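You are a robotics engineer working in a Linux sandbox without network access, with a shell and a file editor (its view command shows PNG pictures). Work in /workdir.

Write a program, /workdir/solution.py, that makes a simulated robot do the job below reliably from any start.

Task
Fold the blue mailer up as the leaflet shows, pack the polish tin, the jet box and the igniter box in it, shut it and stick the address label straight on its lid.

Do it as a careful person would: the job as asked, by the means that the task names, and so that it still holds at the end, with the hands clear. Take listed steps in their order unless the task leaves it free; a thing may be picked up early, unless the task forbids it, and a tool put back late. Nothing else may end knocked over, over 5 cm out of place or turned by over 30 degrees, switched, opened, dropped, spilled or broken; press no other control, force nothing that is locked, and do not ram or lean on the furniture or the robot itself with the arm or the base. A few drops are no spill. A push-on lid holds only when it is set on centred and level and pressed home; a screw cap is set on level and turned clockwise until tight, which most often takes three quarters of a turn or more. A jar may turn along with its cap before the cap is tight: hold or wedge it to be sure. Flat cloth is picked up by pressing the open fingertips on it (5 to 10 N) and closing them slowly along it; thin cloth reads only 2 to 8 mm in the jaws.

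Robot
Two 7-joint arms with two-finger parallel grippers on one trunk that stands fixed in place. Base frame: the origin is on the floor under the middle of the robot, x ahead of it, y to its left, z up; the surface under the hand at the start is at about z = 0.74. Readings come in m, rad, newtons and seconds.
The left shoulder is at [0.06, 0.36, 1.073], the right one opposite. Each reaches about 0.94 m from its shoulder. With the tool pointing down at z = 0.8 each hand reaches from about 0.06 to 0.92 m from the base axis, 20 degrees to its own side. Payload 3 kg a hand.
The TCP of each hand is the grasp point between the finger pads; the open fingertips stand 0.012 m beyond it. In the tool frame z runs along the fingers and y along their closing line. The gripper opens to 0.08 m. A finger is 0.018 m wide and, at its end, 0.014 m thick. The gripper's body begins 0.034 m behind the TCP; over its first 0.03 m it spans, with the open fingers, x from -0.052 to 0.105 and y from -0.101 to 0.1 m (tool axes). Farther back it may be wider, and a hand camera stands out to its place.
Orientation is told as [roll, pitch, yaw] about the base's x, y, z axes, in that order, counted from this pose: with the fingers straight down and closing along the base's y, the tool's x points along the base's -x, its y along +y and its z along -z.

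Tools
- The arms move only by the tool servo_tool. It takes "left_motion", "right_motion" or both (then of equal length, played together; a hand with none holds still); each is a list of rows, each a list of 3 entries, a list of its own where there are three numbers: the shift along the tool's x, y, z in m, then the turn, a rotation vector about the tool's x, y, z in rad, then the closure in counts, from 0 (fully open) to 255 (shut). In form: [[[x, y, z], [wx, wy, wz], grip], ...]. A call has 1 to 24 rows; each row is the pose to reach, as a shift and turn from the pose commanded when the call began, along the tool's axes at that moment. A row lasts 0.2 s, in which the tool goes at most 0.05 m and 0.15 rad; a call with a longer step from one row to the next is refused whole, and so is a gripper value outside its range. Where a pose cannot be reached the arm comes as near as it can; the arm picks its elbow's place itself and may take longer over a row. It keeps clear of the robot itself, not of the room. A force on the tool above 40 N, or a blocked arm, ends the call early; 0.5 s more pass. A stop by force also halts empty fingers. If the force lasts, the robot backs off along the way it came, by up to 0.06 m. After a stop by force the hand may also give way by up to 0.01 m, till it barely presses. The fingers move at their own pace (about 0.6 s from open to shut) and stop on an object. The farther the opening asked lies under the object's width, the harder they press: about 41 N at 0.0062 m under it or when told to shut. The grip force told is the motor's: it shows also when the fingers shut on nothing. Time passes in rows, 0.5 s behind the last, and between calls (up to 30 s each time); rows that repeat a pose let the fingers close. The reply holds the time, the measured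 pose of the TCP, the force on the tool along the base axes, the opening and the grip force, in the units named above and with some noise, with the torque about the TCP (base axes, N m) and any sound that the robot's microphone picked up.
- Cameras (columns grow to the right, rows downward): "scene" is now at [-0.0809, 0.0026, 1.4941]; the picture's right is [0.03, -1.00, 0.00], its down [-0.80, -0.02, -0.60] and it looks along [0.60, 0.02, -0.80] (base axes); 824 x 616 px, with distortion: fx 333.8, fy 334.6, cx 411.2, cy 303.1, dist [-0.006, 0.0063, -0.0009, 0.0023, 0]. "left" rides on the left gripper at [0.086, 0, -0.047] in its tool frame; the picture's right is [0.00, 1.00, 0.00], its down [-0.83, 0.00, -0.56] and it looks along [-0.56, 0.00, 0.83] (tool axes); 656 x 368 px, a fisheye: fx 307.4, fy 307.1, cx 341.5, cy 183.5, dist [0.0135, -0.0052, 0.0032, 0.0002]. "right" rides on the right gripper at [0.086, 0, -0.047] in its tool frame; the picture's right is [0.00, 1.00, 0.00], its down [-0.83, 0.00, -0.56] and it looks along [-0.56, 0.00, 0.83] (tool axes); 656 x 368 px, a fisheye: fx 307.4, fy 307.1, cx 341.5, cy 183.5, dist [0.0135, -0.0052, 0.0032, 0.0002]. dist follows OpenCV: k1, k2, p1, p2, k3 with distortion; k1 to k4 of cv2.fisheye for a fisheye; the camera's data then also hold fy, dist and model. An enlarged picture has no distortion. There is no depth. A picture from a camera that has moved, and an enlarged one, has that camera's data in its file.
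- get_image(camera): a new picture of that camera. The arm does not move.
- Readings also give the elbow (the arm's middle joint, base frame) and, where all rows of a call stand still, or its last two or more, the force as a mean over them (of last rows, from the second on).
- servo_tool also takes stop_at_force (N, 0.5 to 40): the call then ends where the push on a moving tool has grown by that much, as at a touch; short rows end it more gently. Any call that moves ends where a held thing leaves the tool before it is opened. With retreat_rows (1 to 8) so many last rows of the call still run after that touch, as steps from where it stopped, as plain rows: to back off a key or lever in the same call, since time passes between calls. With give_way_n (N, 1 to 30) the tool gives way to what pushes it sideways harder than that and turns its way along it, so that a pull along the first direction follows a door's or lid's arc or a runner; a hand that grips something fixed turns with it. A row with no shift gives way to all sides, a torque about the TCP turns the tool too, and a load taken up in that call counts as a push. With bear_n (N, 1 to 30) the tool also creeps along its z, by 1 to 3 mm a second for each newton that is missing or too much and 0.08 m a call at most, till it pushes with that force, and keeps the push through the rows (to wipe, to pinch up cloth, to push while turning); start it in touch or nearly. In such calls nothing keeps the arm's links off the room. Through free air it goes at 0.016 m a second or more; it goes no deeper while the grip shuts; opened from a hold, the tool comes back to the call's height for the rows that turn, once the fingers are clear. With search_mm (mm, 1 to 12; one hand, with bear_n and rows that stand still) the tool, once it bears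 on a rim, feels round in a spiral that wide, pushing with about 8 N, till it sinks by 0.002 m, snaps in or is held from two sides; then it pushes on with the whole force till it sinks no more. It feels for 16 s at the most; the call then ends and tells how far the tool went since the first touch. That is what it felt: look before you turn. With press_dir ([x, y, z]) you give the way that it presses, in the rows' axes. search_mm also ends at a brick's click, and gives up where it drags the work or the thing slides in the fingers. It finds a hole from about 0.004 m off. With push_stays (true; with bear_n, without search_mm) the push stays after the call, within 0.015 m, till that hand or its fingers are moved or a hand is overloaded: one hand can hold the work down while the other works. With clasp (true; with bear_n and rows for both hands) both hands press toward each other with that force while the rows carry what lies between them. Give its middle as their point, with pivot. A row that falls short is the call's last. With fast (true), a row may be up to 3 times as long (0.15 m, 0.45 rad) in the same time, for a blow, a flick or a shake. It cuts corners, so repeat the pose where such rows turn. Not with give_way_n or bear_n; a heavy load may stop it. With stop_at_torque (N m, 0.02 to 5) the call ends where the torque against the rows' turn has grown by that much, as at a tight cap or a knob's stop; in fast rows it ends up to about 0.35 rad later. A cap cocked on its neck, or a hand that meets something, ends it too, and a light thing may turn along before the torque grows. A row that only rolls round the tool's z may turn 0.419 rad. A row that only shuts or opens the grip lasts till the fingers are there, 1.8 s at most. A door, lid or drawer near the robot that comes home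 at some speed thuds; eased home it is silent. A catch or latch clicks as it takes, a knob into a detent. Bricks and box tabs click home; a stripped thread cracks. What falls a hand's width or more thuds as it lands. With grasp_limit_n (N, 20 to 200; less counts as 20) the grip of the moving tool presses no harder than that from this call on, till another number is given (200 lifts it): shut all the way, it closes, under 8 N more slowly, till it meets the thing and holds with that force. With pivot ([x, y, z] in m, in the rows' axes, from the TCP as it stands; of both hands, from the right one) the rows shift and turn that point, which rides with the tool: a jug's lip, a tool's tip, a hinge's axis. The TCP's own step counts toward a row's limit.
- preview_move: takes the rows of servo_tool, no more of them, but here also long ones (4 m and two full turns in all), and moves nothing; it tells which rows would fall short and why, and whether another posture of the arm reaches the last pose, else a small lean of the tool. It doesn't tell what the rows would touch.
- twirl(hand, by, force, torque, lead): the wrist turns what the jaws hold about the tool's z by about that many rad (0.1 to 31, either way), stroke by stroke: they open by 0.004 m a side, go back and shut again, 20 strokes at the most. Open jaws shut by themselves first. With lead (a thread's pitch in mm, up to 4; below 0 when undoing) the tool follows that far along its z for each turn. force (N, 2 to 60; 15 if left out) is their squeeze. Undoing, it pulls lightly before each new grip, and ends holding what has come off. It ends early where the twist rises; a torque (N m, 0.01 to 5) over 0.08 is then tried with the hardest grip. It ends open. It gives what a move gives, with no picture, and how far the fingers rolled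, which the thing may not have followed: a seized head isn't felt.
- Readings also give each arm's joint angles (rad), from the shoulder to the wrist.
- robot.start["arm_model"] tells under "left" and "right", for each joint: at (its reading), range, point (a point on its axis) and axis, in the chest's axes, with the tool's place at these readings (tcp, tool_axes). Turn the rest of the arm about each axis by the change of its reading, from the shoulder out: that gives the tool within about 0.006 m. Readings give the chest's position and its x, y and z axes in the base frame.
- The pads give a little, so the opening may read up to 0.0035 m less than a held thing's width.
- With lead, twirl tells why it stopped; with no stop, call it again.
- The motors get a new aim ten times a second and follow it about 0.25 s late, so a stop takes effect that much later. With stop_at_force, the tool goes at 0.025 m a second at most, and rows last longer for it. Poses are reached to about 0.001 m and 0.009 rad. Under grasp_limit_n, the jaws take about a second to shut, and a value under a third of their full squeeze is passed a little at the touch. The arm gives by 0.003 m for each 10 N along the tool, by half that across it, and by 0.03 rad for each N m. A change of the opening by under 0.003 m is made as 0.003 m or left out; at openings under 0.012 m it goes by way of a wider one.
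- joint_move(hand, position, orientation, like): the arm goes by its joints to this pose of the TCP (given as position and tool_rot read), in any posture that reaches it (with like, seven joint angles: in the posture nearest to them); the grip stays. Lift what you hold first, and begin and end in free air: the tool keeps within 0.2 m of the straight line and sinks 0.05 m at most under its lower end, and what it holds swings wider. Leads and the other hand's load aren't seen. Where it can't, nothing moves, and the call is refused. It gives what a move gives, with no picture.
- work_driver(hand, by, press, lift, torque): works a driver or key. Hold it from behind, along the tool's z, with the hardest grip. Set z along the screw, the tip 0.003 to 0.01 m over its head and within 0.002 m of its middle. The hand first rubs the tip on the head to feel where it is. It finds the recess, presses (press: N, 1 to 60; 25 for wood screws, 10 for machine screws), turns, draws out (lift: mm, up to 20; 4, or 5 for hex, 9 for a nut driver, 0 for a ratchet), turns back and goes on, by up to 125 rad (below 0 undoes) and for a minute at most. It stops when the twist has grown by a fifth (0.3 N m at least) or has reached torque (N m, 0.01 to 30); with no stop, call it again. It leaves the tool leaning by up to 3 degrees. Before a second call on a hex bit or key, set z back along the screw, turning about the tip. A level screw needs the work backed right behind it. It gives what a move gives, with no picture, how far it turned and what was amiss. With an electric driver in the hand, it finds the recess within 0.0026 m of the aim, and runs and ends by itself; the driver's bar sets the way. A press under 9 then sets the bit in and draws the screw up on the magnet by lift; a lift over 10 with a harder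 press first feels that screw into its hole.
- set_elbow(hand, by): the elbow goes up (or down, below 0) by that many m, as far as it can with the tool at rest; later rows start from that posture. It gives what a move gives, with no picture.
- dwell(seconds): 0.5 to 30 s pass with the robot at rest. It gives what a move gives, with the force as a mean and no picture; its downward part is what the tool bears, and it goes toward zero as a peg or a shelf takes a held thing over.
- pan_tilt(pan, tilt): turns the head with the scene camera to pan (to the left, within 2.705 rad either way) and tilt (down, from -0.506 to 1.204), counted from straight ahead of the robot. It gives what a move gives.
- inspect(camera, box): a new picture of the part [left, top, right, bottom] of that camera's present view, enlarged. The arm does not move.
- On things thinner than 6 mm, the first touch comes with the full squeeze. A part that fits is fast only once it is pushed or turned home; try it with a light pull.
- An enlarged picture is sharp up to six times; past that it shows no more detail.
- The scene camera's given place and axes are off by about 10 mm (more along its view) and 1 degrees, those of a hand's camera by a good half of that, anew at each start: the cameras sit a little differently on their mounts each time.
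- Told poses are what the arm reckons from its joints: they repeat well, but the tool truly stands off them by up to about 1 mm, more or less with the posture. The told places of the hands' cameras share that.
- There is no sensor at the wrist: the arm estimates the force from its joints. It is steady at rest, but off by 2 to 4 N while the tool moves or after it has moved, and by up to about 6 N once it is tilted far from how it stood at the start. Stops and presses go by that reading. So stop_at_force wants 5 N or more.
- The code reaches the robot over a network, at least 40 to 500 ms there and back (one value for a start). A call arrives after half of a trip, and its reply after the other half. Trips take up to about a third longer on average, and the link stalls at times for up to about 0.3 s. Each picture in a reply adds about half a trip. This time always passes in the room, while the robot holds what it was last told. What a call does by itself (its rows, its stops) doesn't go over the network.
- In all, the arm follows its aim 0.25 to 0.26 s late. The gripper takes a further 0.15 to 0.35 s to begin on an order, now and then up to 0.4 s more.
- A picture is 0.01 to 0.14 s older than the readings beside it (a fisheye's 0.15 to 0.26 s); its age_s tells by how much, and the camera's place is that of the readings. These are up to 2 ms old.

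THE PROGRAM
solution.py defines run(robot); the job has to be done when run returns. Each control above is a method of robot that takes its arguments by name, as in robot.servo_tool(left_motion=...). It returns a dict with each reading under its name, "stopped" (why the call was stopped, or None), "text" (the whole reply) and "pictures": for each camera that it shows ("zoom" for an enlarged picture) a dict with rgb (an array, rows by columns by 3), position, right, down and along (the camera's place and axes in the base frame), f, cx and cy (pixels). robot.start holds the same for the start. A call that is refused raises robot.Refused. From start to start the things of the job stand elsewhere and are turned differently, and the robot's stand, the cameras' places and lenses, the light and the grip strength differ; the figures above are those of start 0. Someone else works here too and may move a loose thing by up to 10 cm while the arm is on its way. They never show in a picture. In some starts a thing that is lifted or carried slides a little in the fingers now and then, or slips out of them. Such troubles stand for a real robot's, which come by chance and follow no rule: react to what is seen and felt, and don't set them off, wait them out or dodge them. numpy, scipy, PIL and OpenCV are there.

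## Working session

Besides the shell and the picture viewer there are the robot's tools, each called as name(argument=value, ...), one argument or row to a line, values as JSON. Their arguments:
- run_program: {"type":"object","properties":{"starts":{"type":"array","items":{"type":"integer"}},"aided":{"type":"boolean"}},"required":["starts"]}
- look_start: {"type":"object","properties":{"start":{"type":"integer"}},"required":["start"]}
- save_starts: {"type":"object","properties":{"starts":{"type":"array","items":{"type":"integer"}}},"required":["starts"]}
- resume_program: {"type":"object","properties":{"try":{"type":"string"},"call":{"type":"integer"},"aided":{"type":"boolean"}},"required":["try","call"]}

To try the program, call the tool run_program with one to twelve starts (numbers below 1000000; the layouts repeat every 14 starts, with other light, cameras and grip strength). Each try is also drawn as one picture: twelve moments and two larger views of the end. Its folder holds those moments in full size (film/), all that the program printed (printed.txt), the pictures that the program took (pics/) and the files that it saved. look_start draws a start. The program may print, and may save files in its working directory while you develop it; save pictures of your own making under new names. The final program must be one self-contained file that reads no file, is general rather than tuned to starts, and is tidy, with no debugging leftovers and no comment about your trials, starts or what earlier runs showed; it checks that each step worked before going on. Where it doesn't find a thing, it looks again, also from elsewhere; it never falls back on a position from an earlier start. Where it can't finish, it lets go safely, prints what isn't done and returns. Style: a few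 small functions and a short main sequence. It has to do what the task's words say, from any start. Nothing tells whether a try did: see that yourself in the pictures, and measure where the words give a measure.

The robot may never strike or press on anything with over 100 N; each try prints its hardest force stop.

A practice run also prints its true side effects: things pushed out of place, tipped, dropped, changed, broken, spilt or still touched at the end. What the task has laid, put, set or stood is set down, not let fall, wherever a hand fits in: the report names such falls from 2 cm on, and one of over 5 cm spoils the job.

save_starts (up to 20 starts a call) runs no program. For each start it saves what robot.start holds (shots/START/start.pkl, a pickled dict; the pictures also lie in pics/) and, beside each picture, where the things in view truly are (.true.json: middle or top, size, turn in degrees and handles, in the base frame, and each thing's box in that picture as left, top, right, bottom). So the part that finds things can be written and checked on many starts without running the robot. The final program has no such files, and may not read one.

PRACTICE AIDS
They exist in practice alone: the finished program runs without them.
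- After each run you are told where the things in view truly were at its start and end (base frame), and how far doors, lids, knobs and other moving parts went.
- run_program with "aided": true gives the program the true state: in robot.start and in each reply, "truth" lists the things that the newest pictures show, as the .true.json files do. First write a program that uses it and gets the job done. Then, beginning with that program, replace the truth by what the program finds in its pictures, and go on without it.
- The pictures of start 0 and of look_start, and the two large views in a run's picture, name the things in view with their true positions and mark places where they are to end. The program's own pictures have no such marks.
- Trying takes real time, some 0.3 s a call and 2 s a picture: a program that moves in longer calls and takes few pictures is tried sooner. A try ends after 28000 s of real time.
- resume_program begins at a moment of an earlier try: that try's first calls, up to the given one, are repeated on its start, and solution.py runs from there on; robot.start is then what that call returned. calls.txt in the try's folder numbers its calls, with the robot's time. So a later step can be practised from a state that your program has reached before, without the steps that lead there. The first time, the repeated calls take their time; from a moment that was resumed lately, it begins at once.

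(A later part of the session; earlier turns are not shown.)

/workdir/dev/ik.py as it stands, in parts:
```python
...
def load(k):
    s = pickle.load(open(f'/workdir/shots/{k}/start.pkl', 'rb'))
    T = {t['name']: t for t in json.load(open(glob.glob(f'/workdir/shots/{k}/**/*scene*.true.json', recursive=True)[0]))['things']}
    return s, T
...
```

View /workdir/a.png

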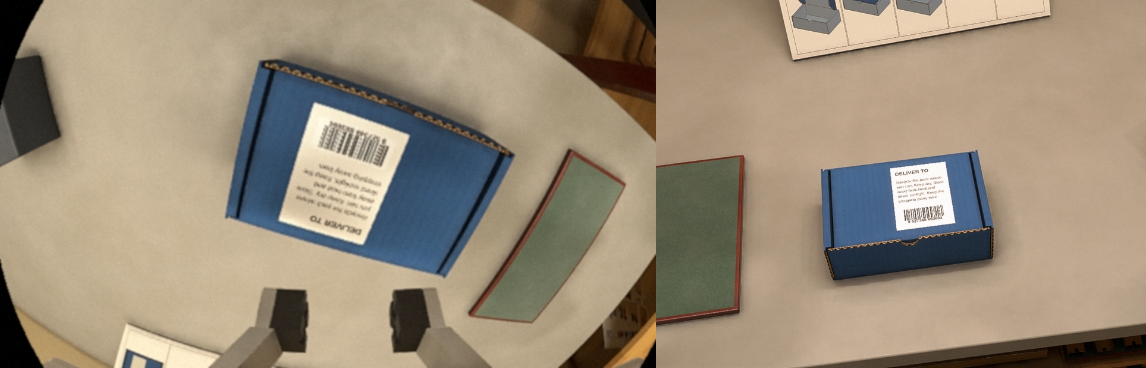

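```bash
cd /workdir; cat > dev/mv.py <<'E'
import pickle,glob,numpy as np,sys
for d in sorted(sum((glob.glob('runs/'+a+'*') for a in sys.argv[1:]),[])):
    try: L=pickle.load(open(d+'/log.pkl','rb'))['calls']
    except Exception: continue
    if not L or L[0]['n']>1: continue
    last={}
    for c in L:
        for k,t in (c.get('truth') or {}).items():
            if k in('polish tin','jet box','igniter box','label feeder','spares board','mailer leaflet','blue mailer'):
                p=np.array(t['centre'][:2])*1000
                if k in last and np.linalg.norm(p-last[k][0])>14:
                    between={w.split(':')[0] for x in L[last[k][1]:c['n']] for w in x['where']}
                    if not (between&{'put_in'} and k!='blue mailer') and not between&{'slide'}: print(d[5:],k,last[k][1],c['n'],c['where'][-1:],(p-last[k][0]).round())
                last[k]=(p,c['n'])
E
python3 dev/mv.py 121_start4[12] 130; ls pics mont | head -40
```

```text
mont

pics:
```

run_program(
  starts=[53,54,56,57,58,59,60,61,62,63,64,69],
  aided=true,
)

```text
start 53: the program ran to its end; ended at 851 s after 381 calls; force stops 0; side effects: none; picture: runs/131_start53/film.png
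truly, at the start (base frame, m): blue mailer middle [0.519, -0.056, 0.741], turned -82.0 degrees; polish tin middle [0.514, 0.246, 0.757], turned -136.0 degrees; blue mailer inside top [0.523, -0.056, 0.743], turned -82.0 degrees; jet box middle [0.467, 0.332, 0.757], turned 118.0 degrees; igniter box middle [0.587, 0.278, 0.757], turned -93.0 degrees; address label middle [0.62, -0.429, 0.815], turned -119.0 degrees; blue mailer right outer wall middle [0.538, -0.185, 0.741], turned to 0.0 degrees (shut 90.0, open 0.0); blue mailer right wall top middle [0.543, -0.22, 0.741], turned to 0.0 degrees (shut 90.0, open 0.0); blue mailer right inner wall middle [0.547, -0.253, 0.741], turned to 0.0 degrees (shut 90.0, open 0.0); blue mailer right front ear middle [0.446, -0.191, 0.741], turned to -0.0 degrees (shut 90.0, open 0.0); blue mailer right back ear middle [0.627, -0.164, 0.741], turned to 0.0 degrees (shut 90.0, open 0.0); blue mailer front wall middle [0.427, -0.07, 0.741], turned to 0.0 degrees (shut 90.0, open 0.0); blue mailer back wall middle [0.611, -0.043, 0.741], turned to -0.0 degrees (shut 90.0, open 0.0); blue mailer right lid wing middle [0.718, -0.139, 0.741], turned to 0.0 degrees (shut 90.0, open 0.0); blue mailer lid middle [0.701, -0.03, 0.741], turned to -0.0 degrees (shut 90.0, open 0.0); spares board middle [0.595, 0.278, 0.744], turned -89.0 degrees
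truly, at the end (base frame, m): blue mailer middle [0.498, 0.003, 0.741], turned -88.0 degrees; polish tin middle [0.495, 0.043, 0.751], turned -105.0 degrees; blue mailer inside top [0.502, 0.003, 0.743], turned -88.0 degrees; jet box middle [0.497, -0.044, 0.751], turned -178.0 degrees; igniter box middle [0.499, -0.002, 0.751], turned 1.0 degrees; address label middle [0.499, -0.017, 0.804], turned -88.0 degrees; label feeder middle [0.651, -0.446, 0.777], turned -119.0 degrees; spares board middle [0.595, 0.278, 0.744], turned -89.0 degrees; blue mailer left wall top middle [0.495, 0.098, 0.805], turned to 87.0 degrees (shut 90.0, open 0.0); blue mailer right wall top middle [0.5, -0.092, 0.805], turned to 86.5 degrees (shut 90.0, open 0.0); blue mailer left outer wall middle [0.495, 0.101, 0.773], turned to 89.6 degrees (shut 90.0, open 0.0); blue mailer left front ear middle [0.461, 0.097, 0.772], turned to 89.5 degrees (shut 90.0, open 0.0); blue mailer right front ear middle [0.466, -0.093, 0.772], turned to 89.5 degrees (shut 90.0, open 0.0); blue mailer right outer wall middle [0.5, -0.096, 0.773], turned to 89.6 degrees (shut 90.0, open 0.0); blue mailer left inner wall middle [0.495, 0.094, 0.774], turned to 92.3 degrees (shut 90.0, open 0.0); blue mailer left lid wing middle [0.496, 0.087, 0.779], turned to 96.4 degrees (shut 90.0, open 0.0)
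truly, parts that move: blue mailer right outer wall turns from 90 (shut) to 0 (open) degrees: 0 at the start, 0 to 90.4 on the way, 89.6 at the end; blue mailer right wall top turns from 90 (shut) to 0 (open) degrees: 0 at the start, -0.9 to 98.4 on the way, 86.5 at the end; blue mailer right inner wall turns from 90 (shut) to 0 (open) degrees: 0 at the start, 0 to 104.8 on the way, 92.9 at the end; blue mailer right front ear turns from 90 (shut) to 0 (open) degrees: -0 at the start, -30.9 to 169 on the way, 89.5 at the end; blue mailer right back ear turns from 90 (shut) to 0 (open) degrees: 0 at the start, -0.3 to 172 on the way, 89.6 at the end; blue mailer front wall turns from 90 (shut) to 0 (open) degrees: 0 at the start, 0 to 149.4 on the way, 89.4 at the end; blue mailer back wall turns from 90 (shut) to 0 (open) degrees: -0 at the start, -0 to 91.2 on the way, 90.7 at the end; blue mailer right lid wing turns from 90 (shut) to 0 (open) degrees: 0 at the start, 0 to 172 on the way, 103.1 at the end

 #0@0 (519 -57 8)  #1@18   FW33; #2@37 (499 -35 1)  FW51 BW27; #3@64   BW63; #4@78   BW45 RBE93; #5@94   BW44 LBE93;
 #6@109   LFE-13 RFE-13 FW86; #7@123   FW86 LFE90; #8@138   FW85 RFE92; #9@152   BW90; #10@182 (492 -0 2) ;   BW90; #11@218  ;
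 #12@243  ; #13@267  ; #14@290 #15@291  ; #16@308  ; #17@334 label [ 108. -434.   77.] -30.4 err [0.7 0.5 1.7] 0.1  ; label [ -1. -20.  68.] -0.2 err [-0.6 -0.4  3.7] -0.6The mailer is folded, packed, shut and labelled.

start 54: the program ran to its end; ended at 912 s after 409 calls; force stops 0; side effects: none; picture: runs/131_start54/film.png
truly, at the start (base frame, m): blue mailer middle [0.426, 0.08, 0.741], turned -90.0 degrees; polish tin middle [0.575, 0.406, 0.757], turned -86.0 degrees; blue mailer inside top [0.43, 0.08, 0.743], turned -90.0 degrees; jet box middle [0.391, 0.349, 0.757], turned 112.0 degrees; igniter box middle [0.495, 0.401, 0.757], turned -90.0 degrees; address label middle [0.494, -0.261, 0.815], turned -113.0 degrees; blue mailer right outer wall middle [0.426, -0.05, 0.741], turned to 0.0 degrees (shut 90.0, open 0.0); blue mailer right wall top middle [0.426, -0.085, 0.741], turned to 0.0 degrees (shut 90.0, open 0.0); blue mailer right inner wall middle [0.426, -0.119, 0.741], turned to 0.0 degrees (shut 90.0, open 0.0); blue mailer right front ear middle [0.335, -0.043, 0.741], turned to -0.0 degrees (shut 90.0, open 0.0); blue mailer right back ear middle [0.518, -0.042, 0.741], turned to 0.0 degrees (shut 90.0, open 0.0); blue mailer front wall middle [0.333, 0.08, 0.741], turned to 0.0 degrees (shut 90.0, open 0.0); blue mailer back wall middle [0.519, 0.08, 0.741], turned to -0.0 degrees (shut 90.0, open 0.0); blue mailer right lid wing middle [0.612, -0.03, 0.741], turned to 0.0 degrees (shut 90.0, open 0.0); label feeder middle [0.527, -0.275, 0.777], turned -113.0 degrees; spares board middle [0.503, 0.401, 0.744], turned -86.0 degrees
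truly, at the end (base frame, m): blue mailer middle [0.495, 0.049, 0.741], turned -87.0 degrees; polish tin middle [0.494, 0.089, 0.751], turned -53.0 degrees; blue mailer inside top [0.499, 0.049, 0.743], turned -87.0 degrees; jet box middle [0.498, 0.002, 0.751], turned -178.0 degrees; igniter box middle [0.498, 0.043, 0.751], turned 4.0 degrees; address label middle [0.498, 0.029, 0.804], turned -87.0 degrees; label feeder middle [0.526, -0.275, 0.777], turned -113.0 degrees; spares board middle [0.503, 0.401, 0.744], turned -86.0 degrees; blue mailer left wall top middle [0.49, 0.144, 0.805], turned to 88.8 degrees (shut 90.0, open 0.0); blue mailer left outer wall middle [0.49, 0.147, 0.773], turned to 89.6 degrees (shut 90.0, open 0.0); blue mailer left front ear middle [0.456, 0.142, 0.772], turned to 89.5 degrees (shut 90.0, open 0.0); blue mailer left inner wall middle [0.49, 0.14, 0.774], turned to 90.5 degrees (shut 90.0, open 0.0); blue mailer left lid wing middle [0.491, 0.133, 0.779], turned to 97.3 degrees (shut 90.0, open 0.0); blue mailer right wall top middle [0.5, -0.046, 0.805], turned to 89.8 degrees (shut 90.0, open 0.0); blue mailer lid middle [0.496, 0.049, 0.802], turned to 91.5 degrees (shut 90.0, open 0.0); blue mailer right front ear middle [0.466, -0.048, 0.772], turned to 89.6 degrees (shut 90.0, open 0.0)
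truly, parts that move: blue mailer right outer wall turns from 90 (shut) to 0 (open) degrees: 0 at the start, -0.2 to 90.3 on the way, 89.6 at the end; blue mailer right wall top turns from 90 (shut) to 0 (open) degrees: 0 at the start, -0.8 to 96.7 on the way, 89.8 at the end; blue mailer right inner wall turns from 90 (shut) to 0 (open) degrees: 0 at the start, 0 to 109.4 on the way, 89.5 at the end; blue mailer right front ear turns from 90 (shut) to 0 (open) degrees: -0 at the start, -36.8 to 171.3 on the way, 89.6 at the end; blue mailer right back ear turns from 90 (shut) to 0 (open) degrees: 0 at the start, -0.2 to 171.4 on the way, 89.6 at the end; blue mailer front wall turns from 90 (shut) to 0 (open) degrees: 0 at the start, 0 to 150.9 on the way, 89.4 at the end; blue mailer back wall turns from 90 (shut) to 0 (open) degrees: -0 at the start, -0 to 91.2 on the way, 90.7 at the end; blue mailer right lid wing turns from 90 (shut) to 0 (open) degrees: 0 at the start, 0 to 172 on the way, 103.1 at the end

 #0@0 (426 81 0)  #1@19   FW33; #2@38 (470 77 -10)  FW50 BW26; #3@64   BW63; #4@78   BW44 RBE94; #5@93   BW45 LBE93;
 #6@108   LFE-15 RFE-15 FW87; #7@122   FW86 LFE95; #8@138   FW84 RFE94; #9@154   BW89; #10@184 (470 51 -7) ;   BW91; #11@221 (494 -1 2) ;  ;
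 #12@258  ; #13@282  ; #14@305 (494 48 3) ; #15@318  ; #16@335  ; #17@362 label [ -20. -310.   76.] -26.1 err [0.1 1.  1.2] 0.2  ; label [  1. -20.  67.] -0.2 err [-0.1  1.4  3.1] -0.1The mailer is folded, packed, shut and labelled.

start 56: the program ran to its end; ended at 917 s after 505 calls; force stops 1, the hardest at 40 N; side effects: none; picture: runs/131_start56/film.png
truly, at the start (base frame, m): blue mailer middle [0.424, 0.026, 0.741], turned -85.0 degrees; polish tin middle [0.383, 0.353, 0.757], turned -48.0 degrees; blue mailer inside top [0.428, 0.027, 0.743], turned -85.0 degrees; jet box middle [0.42, 0.427, 0.757], turned 4.0 degrees; igniter box middle [0.484, 0.385, 0.757], turned -91.0 degrees; address label middle [0.516, -0.352, 0.815], turned -70.0 degrees; blue mailer right outer wall middle [0.435, -0.103, 0.741], turned to 0.0 degrees (shut 90.0, open 0.0); blue mailer right front ear middle [0.343, -0.103, 0.741], turned to -0.0 degrees (shut 90.0, open 0.0); blue mailer front wall middle [0.332, 0.019, 0.741], turned to 0.0 degrees (shut 90.0, open 0.0); blue mailer right wall top middle [0.438, -0.138, 0.741], turned to 0.0 degrees (shut 90.0, open 0.0); spares board middle [0.492, 0.386, 0.744], turned -87.0 degrees; blue mailer right back ear middle [0.526, -0.088, 0.741], turned to 0.0 degrees (shut 90.0, open 0.0); blue mailer back wall middle [0.517, 0.034, 0.741], turned to -0.0 degrees (shut 90.0, open 0.0); blue mailer right inner wall middle [0.44, -0.172, 0.741], turned to 0.0 degrees (shut 90.0, open 0.0); blue mailer left inner wall middle [0.409, 0.225, 0.741], turned to 0.0 degrees (shut 90.0, open 0.0); blue mailer left wall top middle [0.411, 0.191, 0.741], turned to 0.0 degrees (shut 90.0, open 0.0)
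truly, at the end (base frame, m): blue mailer middle [0.499, 0.001, 0.741], turned -89.0 degrees; polish tin middle [0.498, 0.042, 0.751], turned -17.0 degrees; blue mailer inside top [0.503, 0.001, 0.743], turned -89.0 degrees; jet box middle [0.496, -0.048, 0.751], turned 1.0 degrees; igniter box middle [0.495, -0.005, 0.751], turned 1.0 degrees; address label middle [0.501, -0.021, 0.804], turned -91.0 degrees; label feeder middle [0.549, -0.34, 0.777], turned -70.0 degrees; spares board middle [0.493, 0.38, 0.744], turned -87.0 degrees; blue mailer left wall top middle [0.497, 0.096, 0.805], turned to 87.9 degrees (shut 90.0, open 0.0); blue mailer right wall top middle [0.502, -0.095, 0.805], turned to 83.9 degrees (shut 90.0, open 0.0); blue mailer left outer wall middle [0.497, 0.099, 0.773], turned to 89.6 degrees (shut 90.0, open 0.0); blue mailer right front ear middle [0.467, -0.095, 0.772], turned to 89.5 degrees (shut 90.0, open 0.0); blue mailer right outer wall middle [0.502, -0.098, 0.773], turned to 89.6 degrees (shut 90.0, open 0.0); blue mailer left front ear middle [0.463, 0.095, 0.772], turned to 89.5 degrees (shut 90.0, open 0.0); blue mailer left inner wall middle [0.497, 0.092, 0.774], turned to 91.4 degrees (shut 90.0, open 0.0); blue mailer right inner wall middle [0.501, -0.091, 0.774], turned to 95.4 degrees (shut 90.0, open 0.0)
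truly, parts that move: blue mailer right outer wall turns from 90 (shut) to 0 (open) degrees: 0 at the start, -0.1 to 90.4 on the way, 89.6 at the end; blue mailer right front ear turns from 90 (shut) to 0 (open) degrees: -0 at the start, -32.9 to 170 on the way, 89.5 at the end; blue mailer front wall turns from 90 (shut) to 0 (open) degrees: 0 at the start, 0 to 149.9 on the way, 89.4 at the end; blue mailer right wall top turns from 90 (shut) to 0 (open) degrees: 0 at the start, -0.9 to 96 on the way, 83.9 at the end; blue mailer right back ear turns from 90 (shut) to 0 (open) degrees: 0 at the start, 0 to 171.2 on the way, 89.6 at the end; blue mailer back wall turns from 90 (shut) to 0 (open) degrees: -0 at the start, -0 to 91.2 on the way, 90.7 at the end; blue mailer right inner wall turns from 90 (shut) to 0 (open) degrees: 0 at the start, 0 to 109.7 on the way, 95.4 at the end; blue mailer left inner wall turns from 90 (shut) to 0 (open) degrees: 0 at the start, 0 to 109 on the way, 91.4 at the end

 #0@0 (424 26 4)  #1@19  STOP 28 ['raise_front:625'] row 8 (right hand): the force on t
Trouble: stopped in row 8 (right hand): the force on the tool passed its limit at 40 N (the readings are from after the stop); the commanded pose is now the measured one
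  ;   FW33; #2@58 (496 20 4)  FW50 BW27; #3@84   BW61; #4@98   BW43 RBE89; #5@113   BW43 LBE90;
 #6@128   LFE-13 RFE-13 FW86; #7@142   FW85 LFE91; #8@158   FW84 RFE92; #9@173   BW90; #10@202 (486 50 -3) ;   BW90; #11@240 (494 -1 2) RWT=90/84;  RWT=90/84;
 #12@277  RWT=90/84; #13@301Trouble: the igniter box slipped out
  RWT=90/84;Trouble: the igniter box is not in the jaws
  STOP 339 ['let_go:1137'] row 2 (left hand): the force on th
  RWT=90/84;Trouble: the igniter box is not in the jaws
  STOP 361 ['let_go:1137'] row 2 (left hand): the force on th
  RWT=90/84;Trouble: the igniter box is not in the jaws
  RWT=90/84;  RWT=90/84; #14@413 #15@414  RWT=90/84; #16@431  RWT=90/84 RIW=90/95; #17@458 label [   8. -352.   77.] 18.5 err [-1.1  1.   2.9] -0.3  RWT=90/84; label [ -1. -22.  68.] -1.9 err [-1.3 -0.5  4.6] 0.2The mailer is folded, packed, shut and labelled.

start 57: the program ran to its end; ended at 742 s after 391 calls; force stops 0; side effects: none; picture: runs/131_start57/film.png
truly, at the start (base frame, m): blue mailer middle [0.515, -0.117, 0.741], turned -92.0 degrees; polish tin middle [0.501, 0.329, 0.757], turned -176.0 degrees; blue mailer inside top [0.519, -0.117, 0.743], turned -92.0 degrees; jet box middle [0.485, 0.219, 0.757], turned 97.0 degrees; igniter box middle [0.568, 0.267, 0.757], turned -100.0 degrees; address label middle [0.614, -0.428, 0.815], turned -126.0 degrees; blue mailer right outer wall middle [0.511, -0.247, 0.741], turned to 0.0 degrees (shut 90.0, open 0.0); blue mailer right wall top middle [0.51, -0.282, 0.741], turned to 0.0 degrees (shut 90.0, open 0.0); blue mailer right inner wall middle [0.509, -0.316, 0.741], turned to 0.0 degrees (shut 90.0, open 0.0); blue mailer right front ear middle [0.42, -0.236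, 0.741], turned to -0.0 degrees (shut 90.0, open 0.0); blue mailer right back ear middle [0.603, -0.242, 0.741], turned to 0.0 degrees (shut 90.0, open 0.0); blue mailer front wall middle [0.422, -0.114, 0.741], turned to 0.0 degrees (shut 90.0, open 0.0); blue mailer back wall middle [0.608, -0.12, 0.741], turned to -0.0 degrees (shut 90.0, open 0.0); label feeder middle [0.643, -0.449, 0.777], turned -126.0 degrees; blue mailer right lid wing middle [0.697, -0.233, 0.741], turned to 0.0 degrees (shut 90.0, open 0.0); spares board middle [0.576, 0.266, 0.744], turned -96.0 degrees
truly, at the end (base frame, m): blue mailer middle [0.499, -0.015, 0.741], turned -88.0 degrees; polish tin middle [0.499, 0.028, 0.751], turned -145.0 degrees; blue mailer inside top [0.503, -0.015, 0.743], turned -88.0 degrees; jet box middle [0.5, -0.063, 0.751], turned -179.0 degrees; igniter box middle [0.5, -0.022, 0.751], turned 2.0 degrees; address label middle [0.501, -0.035, 0.804], turned -89.0 degrees; label feeder middle [0.643, -0.449, 0.777], turned -126.0 degrees; spares board middle [0.576, 0.266, 0.744], turned -96.0 degrees; blue mailer right wall top middle [0.502, -0.11, 0.805], turned to 89.1 degrees (shut 90.0, open 0.0); blue mailer right front ear middle [0.468, -0.111, 0.772], turned to 89.5 degrees (shut 90.0, open 0.0); blue mailer right outer wall middle [0.502, -0.114, 0.773], turned to 89.6 degrees (shut 90.0, open 0.0); blue mailer left wall top middle [0.496, 0.08, 0.805], turned to 87.4 degrees (shut 90.0, open 0.0); blue mailer right inner wall middle [0.502, -0.107, 0.774], turned to 90.3 degrees (shut 90.0, open 0.0); blue mailer right lid wing middle [0.503, -0.097, 0.779], turned to 103.1 degrees (shut 90.0, open 0.0); blue mailer left outer wall middle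 [0.496, 0.083, 0.773], turned to 89.6 degrees (shut 90.0, open 0.0); blue mailer left front ear middle [0.462, 0.079, 0.772], turned to 89.5 degrees (shut 90.0, open 0.0)
truly, parts that move: blue mailer right outer wall turns from 90 (shut) to 0 (open) degrees: 0 at the start, 0 to 90.2 on the way, 89.6 at the end; blue mailer right wall top turns from 90 (shut) to 0 (open) degrees: 0 at the start, -1 to 98.7 on the way, 89.1 at the end; blue mailer right inner wall turns from 90 (shut) to 0 (open) degrees: 0 at the start, 0 to 100.2 on the way, 90.3 at the end; blue mailer right front ear turns from 90 (shut) to 0 (open) degrees: -0 at the start, -32.6 to 168.3 on the way, 89.5 at the end; blue mailer right back ear turns from 90 (shut) to 0 (open) degrees: 0 at the start, 0 to 172 on the way, 89.5 at the end; blue mailer front wall turns from 90 (shut) to 0 (open) degrees: 0 at the start, 0 to 149.8 on the way, 89.4 at the end; blue mailer back wall turns from 90 (shut) to 0 (open) degrees: -0 at the start, -0 to 91.2 on the way, 90.7 at the end; blue mailer right lid wing turns from 90 (shut) to 0 (open) degrees: 0 at the start, 0 to 172 on the way, 103.1 at the end

 #0@0 (516 -118 -2)  #1@18   FW33; #2@37 (498 -55 1)  FW51 BW26; #3@63   BW62; #4@77   BW44 RBE90; #5@92   BW44 LBE91;
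 #6@107   LFE-13 RFE-13 FW86; #7@121   FW86 LFE91; #8@136   FW86 RFE91; #9@150   BW89; #10@179 (492 0 2) ;   BW90; #11@215 (493 -18 3) ERR 2.3 -0.8 z0.3 y-0.4 ;  ERR 2.4 -0.8 z0.3 y-0.4 ;
 #12@252  ERR 2.5 -0.8 z0.3 y-0.4 ; #13@276  ERR 2.4 -0.9 z0.3 y-0.4 ; #14@299 #15@300  ; #16@317 (501 -15 2) ; #17@344 label [ 101. -416.   75.] -37.2 err [0.2 0.1 0.3] 0.5  ; label [ -0. -19.  67.] -1.0 err [ 0.2 -0.2  3.5] -0.3The mailer is folded, packed, shut and labelled.

start 58: the program ran to its end; ended at 743 s after 384 calls; force stops 0; side effects: none; picture: runs/131_start58/film.png
truly, at the start (base frame, m): blue mailer middle [0.477, -0.055, 0.741], turned -94.0 degrees; polish tin middle [0.433, 0.24, 0.757], turned 110.0 degrees; blue mailer inside top [0.481, -0.056, 0.743], turned -94.0 degrees; jet box middle [0.423, 0.324, 0.757], turned 46.0 degrees; igniter box middle [0.515, 0.28, 0.757], turned -92.0 degrees; address label middle [0.531, -0.451, 0.815], turned -61.0 degrees; label feeder middle [0.562, -0.434, 0.777], turned -61.0 degrees; blue mailer right lid wing middle [0.655, -0.178, 0.741], turned to 0.0 degrees (shut 90.0, open 0.0); blue mailer right back ear middle [0.56, -0.184, 0.741], turned to 0.0 degrees (shut 90.0, open 0.0); blue mailer right inner wall middle [0.464, -0.254, 0.741], turned to 0.0 degrees (shut 90.0, open 0.0); blue mailer right wall top middle [0.466, -0.22, 0.741], turned to 0.0 degrees (shut 90.0, open 0.0); blue mailer right outer wall middle [0.468, -0.185, 0.741], turned to 0.0 degrees (shut 90.0, open 0.0); blue mailer lid middle [0.661, -0.068, 0.741], turned to -0.0 degrees (shut 90.0, open 0.0); blue mailer back wall middle [0.57, -0.062, 0.741], turned to -0.0 degrees (shut 90.0, open 0.0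); blue mailer tuck flap middle [0.749, -0.074, 0.741], turned to -0.0 degrees (shut 90.0, open 0.0); spares board middle [0.523, 0.281, 0.744], turned -88.0 degrees
truly, at the end (base frame, m): blue mailer middle [0.491, 0.002, 0.741], turned -88.0 degrees; polish tin middle [0.489, 0.044, 0.751], turned 141.0 degrees; blue mailer inside top [0.495, 0.002, 0.743], turned -88.0 degrees; jet box middle [0.488, -0.045, 0.751], turned -179.0 degrees; igniter box middle [0.488, -0.004, 0.751], turned 3.0 degrees; address label middle [0.494, -0.019, 0.804], turned -88.0 degrees; label feeder middle [0.562, -0.434, 0.777], turned -61.0 degrees; spares board middle [0.523, 0.281, 0.744], turned -88.0 degrees; blue mailer left wall top middle [0.488, 0.097, 0.805], turned to 88.6 degrees (shut 90.0, open 0.0); blue mailer right wall top middle [0.495, -0.093, 0.805], turned to 89.4 degrees (shut 90.0, open 0.0); blue mailer left outer wall middle [0.488, 0.1, 0.773], turned to 89.6 degrees (shut 90.0, open 0.0); blue mailer right front ear middle [0.46, -0.095, 0.772], turned to 89.5 degrees (shut 90.0, open 0.0); blue mailer right outer wall middle [0.495, -0.097, 0.773], turned to 89.6 degrees (shut 90.0, open 0.0); blue mailer left front ear middle [0.454, 0.096, 0.772], turned to 89.5 degrees (shut 90.0, open 0.0); blue mailer left inner wall middle [0.488, 0.093, 0.774], turned to 90.7 degrees (shut 90.0, open 0.0); blue mailer left lid wing middle [0.489, 0.087, 0.779], turned to 95.2 degrees (shut 90.0, open 0.0)
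truly, parts that move: blue mailer right lid wing turns from 90 (shut) to 0 (open) degrees: 0 at the start, 0 to 172 on the way, 103.1 at the end; blue mailer right back ear turns from 90 (shut) to 0 (open) degrees: 0 at the start, -0.3 to 171.4 on the way, 89.6 at the end; blue mailer right inner wall turns from 90 (shut) to 0 (open) degrees: 0 at the start, 0 to 108.2 on the way, 89.9 at the end; blue mailer right wall top turns from 90 (shut) to 0 (open) degrees: 0 at the start, -1 to 98.5 on the way, 89.4 at the end; blue mailer right outer wall turns from 90 (shut) to 0 (open) degrees: 0 at the start, 0 to 90.4 on the way, 89.6 at the end; blue mailer lid turns from 90 (shut) to 0 (open) degrees: -0 at the start, -0.5 to 91.5 on the way, 91.5 at the end; blue mailer back wall turns from 90 (shut) to 0 (open) degrees: -0 at the start, -0 to 91.2 on the way, 90.7 at the end; blue mailer tuck flap turns from 90 (shut) to 0 (open) degrees: -0 at the start, -1.5 to 109.6 on the way, 88.1 at the end

 #0@0 (477 -55 -4)  #1@18   FW32; #2@37 (492 -30 2)  FW51 BW27; #3@63   BW62; #4@77   BW44 RBE90; #5@92   BW44 LBE91;
 #6@107   LFE-13 RFE-13 FW86; #7@121   FW85 LFE91; #8@136   FW85 RFE92; #9@150   BW90; #10@181 (489 1 2) ;   BW90; #11@220  ;
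 #12@245  ; #13@269  ; #14@292 #15@293  ; #16@310  ; #17@337 label [  23. -454.   77.] 27.1 err [-0.2  0.3  1.7] 0.0  ; label [  0. -21.  67.] -0.2 err [-1.1 -0.2  3.3] -0.1The mailer is folded, packed, shut and labelled.

start 59: the program ran to its end; ended at 740 s after 394 calls; force stops 0; side effects: none; picture: runs/131_start59/film.png
truly, at the start (base frame, m): blue mailer middle [0.466, -0.048, 0.741], turned -91.0 degrees; polish tin middle [0.626, 0.303, 0.757], turned -100.0 degrees; blue mailer inside top [0.47, -0.048, 0.743], turned -91.0 degrees; jet box middle [0.435, 0.309, 0.757], turned 17.0 degrees; igniter box middle [0.547, 0.316, 0.757], turned -104.0 degrees; address label middle [0.534, -0.363, 0.815], turned -124.0 degrees; blue mailer right back ear middle [0.555, -0.172, 0.741], turned to 0.0 degrees (shut 90.0, open 0.0); blue mailer right outer wall middle [0.463, -0.178, 0.741], turned to 0.0 degrees (shut 90.0, open 0.0); blue mailer right wall top middle [0.463, -0.213, 0.741], turned to 0.0 degrees (shut 90.0, open 0.0); blue mailer right inner wall middle [0.462, -0.247, 0.741], turned to 0.0 degrees (shut 90.0, open 0.0); blue mailer left inner wall middle [0.469, 0.151, 0.741], turned to 0.0 degrees (shut 90.0, open 0.0); spares board middle [0.555, 0.315, 0.744], turned -100.0 degrees; blue mailer right lid wing middle [0.649, -0.162, 0.741], turned to 0.0 degrees (shut 90.0, open 0.0); blue mailer left wall top middle [0.469, 0.117, 0.741], turned to 0.0 degrees (shut 90.0, open 0.0); label feeder middle [0.563, -0.383, 0.777], turned -124.0 degrees; blue mailer back wall middle [0.559, -0.05, 0.741], turned to -0.0 degrees (shut 90.0, open 0.0)
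truly, at the end (base frame, m): blue mailer middle [0.492, 0.0, 0.741], turned -88.0 degrees; polish tin middle [0.49, 0.043, 0.751], turned -68.0 degrees; blue mailer inside top [0.496, 0.0, 0.743], turned -88.0 degrees; jet box middle [0.492, -0.047, 0.751], turned 2.0 degrees; igniter box middle [0.491, -0.005, 0.751], turned 2.0 degrees; address label middle [0.495, -0.02, 0.804], turned -89.0 degrees; label feeder middle [0.563, -0.383, 0.777], turned -124.0 degrees; spares board middle [0.555, 0.315, 0.744], turned -100.0 degrees; blue mailer left wall top middle [0.489, 0.095, 0.805], turned to 88.7 degrees (shut 90.0, open 0.0); blue mailer right wall top middle [0.495, -0.095, 0.805], turned to 88.4 degrees (shut 90.0, open 0.0); blue mailer left outer wall middle [0.488, 0.099, 0.773], turned to 89.6 degrees (shut 90.0, open 0.0); blue mailer right outer wall middle [0.495, -0.098, 0.773], turned to 89.6 degrees (shut 90.0, open 0.0); blue mailer right front ear middle [0.46, -0.096, 0.772], turned to 89.5 degrees (shut 90.0, open 0.0); blue mailer left front ear middle [0.454, 0.094, 0.772], turned to 89.5 degrees (shut 90.0, open 0.0); blue mailer left inner wall middle [0.489, 0.092, 0.774], turned to 90.6 degrees (shut 90.0, open 0.0); blue mailer right inner wall middle [0.495, -0.091, 0.774], turned to 91.0 degrees (shut 90.0, open 0.0)
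truly, parts that move: blue mailer right back ear turns from 90 (shut) to 0 (open) degrees: 0 at the start, -0.2 to 171.7 on the way, 89.6 at the end; blue mailer right outer wall turns from 90 (shut) to 0 (open) degrees: 0 at the start, -0.1 to 90.4 on the way, 89.6 at the end; blue mailer right wall top turns from 90 (shut) to 0 (open) degrees: 0 at the start, -0.9 to 97 on the way, 88.4 at the end; blue mailer right inner wall turns from 90 (shut) to 0 (open) degrees: 0 at the start, 0 to 108.8 on the way, 91 at the end; blue mailer left inner wall turns from 90 (shut) to 0 (open) degrees: 0 at the start, 0 to 109 on the way, 90.6 at the end; blue mailer right lid wing turns from 90 (shut) to 0 (open) degrees: 0 at the start, 0 to 172 on the way, 103.1 at the end; blue mailer left wall top turns from 90 (shut) to 0 (open) degrees: 0 at the start, -0.4 to 97.1 on the way, 88.7 at the end; blue mailer back wall turns from 90 (shut) to 0 (open) degrees: -0 at the start, -0 to 91.2 on the way, 90.7 at the end

 #0@0 (466 -47 -1)  #1@18   FW33; #2@37 (499 1 0)  FW50 BW27; #3@63   BW61; #4@77   BW44 RBE90; #5@92   BW44 LBE90;
 #6@107   LFE-16 RFE-16 FW86; #7@121   FW86 LFE91; #8@136   FW85 RFE92; #9@150   BW90; #10@180 (486 23 -2) ;   BW90; #11@218 (494 0 2) ;  ;
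 #12@255  ; #13@279  ; #14@302 #15@303  ; #16@320  ; #17@347 label [  28. -365.   77.] -36.3 err [0.2 1.  1.6] -0.4  ; label [  1. -20.  68.] -1.2 err [-0.   1.7  4.1] -0.4The mailer is folded, packed, shut and labelled.

start 60: the program ran to its end; ended at 878 s after 420 calls; force stops 0; side effects: none; picture: runs/131_start60/film.png
truly, at the start (base frame, m): blue mailer middle [0.522, 0.085, 0.742], turned -100.0 degrees; polish tin middle [0.49, 0.332, 0.754], turned -135.0 degrees; blue mailer inside top [0.526, 0.084, 0.743], turned -100.0 degrees; jet box middle [0.473, 0.443, 0.757], turned -179.0 degrees; igniter box middle [0.573, 0.413, 0.757], turned -99.0 degrees; address label middle [0.587, -0.232, 0.815], turned -127.0 degrees; blue mailer right back ear middle [0.591, -0.052, 0.742], turned to -0.0 degrees (shut 90.0, open 0.0); blue mailer right outer wall middle [0.5, -0.044, 0.742], turned to 0.0 degrees (shut 90.0, open 0.0); blue mailer right wall top middle [0.494, -0.078, 0.742], turned to 0.0 degrees (shut 90.0, open 0.0); blue mailer back wall middle [0.614, 0.069, 0.742], turned to -0.0 degrees (shut 90.0, open 0.0); blue mailer right inner wall middle [0.488, -0.112, 0.742], turned to 0.0 degrees (shut 90.0, open 0.0); blue mailer right lid wing middle [0.686, -0.056, 0.742], turned to 0.0 degrees (shut 90.0, open 0.0); blue mailer right front ear middle [0.411, -0.021, 0.741], turned to 0.0 degrees (shut 90.0, open 0.0); blue mailer lid middle [0.704, 0.053, 0.742], turned to 0.0 degrees (shut 90.0, open 0.0); blue mailer left front ear middle [0.452, 0.221, 0.741], turned to -0.0 degrees (shut 90.0, open 0.0); label feeder middle [0.615, -0.253, 0.777], turned -127.0 degrees
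truly, at the end (base frame, m): blue mailer middle [0.492, 0.073, 0.741], turned -87.0 degrees; polish tin middle [0.488, 0.119, 0.751], turned -165.0 degrees; blue mailer inside top [0.496, 0.074, 0.743], turned -87.0 degrees; jet box middle [0.494, 0.027, 0.751], turned -177.0 degrees; igniter box middle [0.494, 0.071, 0.751], turned 3.0 degrees; address label middle [0.495, 0.052, 0.804], turned -88.0 degrees; blue mailer left wall top middle [0.486, 0.168, 0.804], turned to 90.6 degrees (shut 90.0, open 0.0); spares board middle [0.581, 0.412, 0.744], turned -95.0 degrees; label feeder middle [0.615, -0.253, 0.777], turned -127.0 degrees; blue mailer left outer wall middle [0.486, 0.172, 0.773], turned to 89.6 degrees (shut 90.0, open 0.0); blue mailer left front ear middle [0.452, 0.166, 0.772], turned to 89.5 degrees (shut 90.0, open 0.0); blue mailer left inner wall middle [0.487, 0.165, 0.773], turned to 88.8 degrees (shut 90.0, open 0.0); blue mailer left lid wing middle [0.488, 0.158, 0.779], turned to 95.4 degrees (shut 90.0, open 0.0); blue mailer lid middle [0.493, 0.073, 0.802], turned to 91.5 degrees (shut 90.0, open 0.0); blue mailer front wall middle [0.43, 0.07, 0.773], turned to 89.4 degrees (shut 90.0, open 0.0); blue mailer tuck flap middle [0.433, 0.07, 0.772], turned to 88.1 degrees (shut 90.0, open 0.0)
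truly, parts that move: blue mailer right back ear turns from 90 (shut) to 0 (open) degrees: -0 at the start, -0.3 to 171.2 on the way, 89.6 at the end; blue mailer right outer wall turns from 90 (shut) to 0 (open) degrees: 0 at the start, -0.1 to 90.4 on the way, 89.6 at the end; blue mailer right wall top turns from 90 (shut) to 0 (open) degrees: 0 at the start, -1 to 99.1 on the way, 89.5 at the end; blue mailer back wall turns from 90 (shut) to 0 (open) degrees: -0 at the start, -0 to 91.2 on the way, 90.7 at the end; blue mailer right inner wall turns from 90 (shut) to 0 (open) degrees: 0 at the start, 0 to 106.9 on the way, 89.9 at the end; blue mailer right lid wing turns from 90 (shut) to 0 (open) degrees: 0 at the start, 0 to 172 on the way, 103.1 at the end; blue mailer right front ear turns from 90 (shut) to 0 (open) degrees: 0 at the start, -38.5 to 170 on the way, 89.5 at the end; blue mailer lid turns from 90 (shut) to 0 (open) degrees: 0 at the start, -0.7 to 91.5 on the way, 91.5 at the end

 #0@0 (522 85 -10)  #1@18   FW33; #2@37 (478 57 0)  FW50 BW26; #3@63   BW63; #4@77   BW44 RBE94; #5@92   BW44 LBE92;
 #6@107   LFE-16 RFE-16 FW87; #7@121   FW87 LFE91; #8@137   FW84 RFE94; #9@152   BW90; #10@182   BW90; #11@208 (492 -0 2) ;  STOP 230 ['pick:928', 'pack:952'] row 8 (left hand): the force on th
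  ;
 #12@246  ; #13@270Trouble: the igniter box slipped out
  ;  ; #14@317 (492 74 3) ; #15@330  ; #16@347  ; #17@373 label [  78. -308.   76.] -39.7 err [0.1 1.4 0.5] 0.2  ; label [  1. -21.  67.] -1.6 err [-0.   0.6  2.6] -0.7The mailer is folded, packed, shut and labelled.

start 61: the program ran to its end; ended at 898 s after 450 calls; force stops 2, the hardest at 40 N; side effects: none; picture: runs/131_start61/film.png
truly, at the start (base frame, m): blue mailer middle [0.423, 0.025, 0.741], turned -96.0 degrees; polish tin middle [0.56, 0.352, 0.757], turned -97.0 degrees; blue mailer inside top [0.427, 0.024, 0.743], turned -96.0 degrees; jet box middle [0.377, 0.367, 0.757], turned 27.0 degrees; igniter box middle [0.481, 0.362, 0.757], turned -101.0 degrees; address label middle [0.507, -0.302, 0.815], turned -103.0 degrees; blue mailer right lid wing middle [0.595, -0.106, 0.741], turned to 0.0 degrees (shut 90.0, open 0.0); spares board middle [0.489, 0.361, 0.744], turned -97.0 degrees; label feeder middle [0.542, -0.31, 0.777], turned -103.0 degrees; blue mailer tuck flap middle [0.693, -0.006, 0.741], turned to -0.0 degrees (shut 90.0, open 0.0); blue mailer right back ear middle [0.5, -0.107, 0.741], turned to 0.0 degrees (shut 90.0, open 0.0); blue mailer lid middle [0.606, 0.004, 0.741], turned to -0.0 degrees (shut 90.0, open 0.0); blue mailer back wall middle [0.515, 0.014, 0.741], turned to -0.0 degrees (shut 90.0, open 0.0); mailer leaflet middle [0.918, -0.018, 0.873], turned -95.0 degrees; blue mailer right outer wall middle [0.408, -0.105, 0.741], turned to 0.0 degrees (shut 90.0, open 0.0); blue mailer right wall top middle [0.404, -0.139, 0.741], turned to 0.0 degrees (shut 90.0, open 0.0)
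truly, at the end (base frame, m): blue mailer middle [0.493, 0.001, 0.741], turned -87.0 degrees; polish tin middle [0.49, 0.042, 0.751], turned -66.0 degrees; blue mailer inside top [0.497, 0.001, 0.743], turned -87.0 degrees; jet box middle [0.495, -0.048, 0.751], turned 4.0 degrees; igniter box middle [0.492, -0.006, 0.751], turned 2.0 degrees; address label middle [0.493, -0.017, 0.804], turned -85.0 degrees; label feeder middle [0.542, -0.31, 0.777], turned -103.0 degrees; spares board middle [0.489, 0.361, 0.744], turned -97.0 degrees; blue mailer left wall top middle [0.489, 0.096, 0.805], turned to 88.7 degrees (shut 90.0, open 0.0); blue mailer right wall top middle [0.497, -0.095, 0.805], turned to 87.5 degrees (shut 90.0, open 0.0); blue mailer left outer wall middle [0.489, 0.099, 0.773], turned to 89.6 degrees (shut 90.0, open 0.0); blue mailer right front ear middle [0.463, -0.096, 0.772], turned to 89.5 degrees (shut 90.0, open 0.0); blue mailer right outer wall middle [0.497, -0.098, 0.773], turned to 89.6 degrees (shut 90.0, open 0.0); blue mailer left front ear middle [0.454, 0.094, 0.772], turned to 89.5 degrees (shut 90.0, open 0.0); blue mailer left inner wall middle [0.489, 0.092, 0.774], turned to 90.7 degrees (shut 90.0, open 0.0); blue mailer left lid wing middle [0.49, 0.085, 0.779], turned to 95.4 degrees (shut 90.0, open 0.0)
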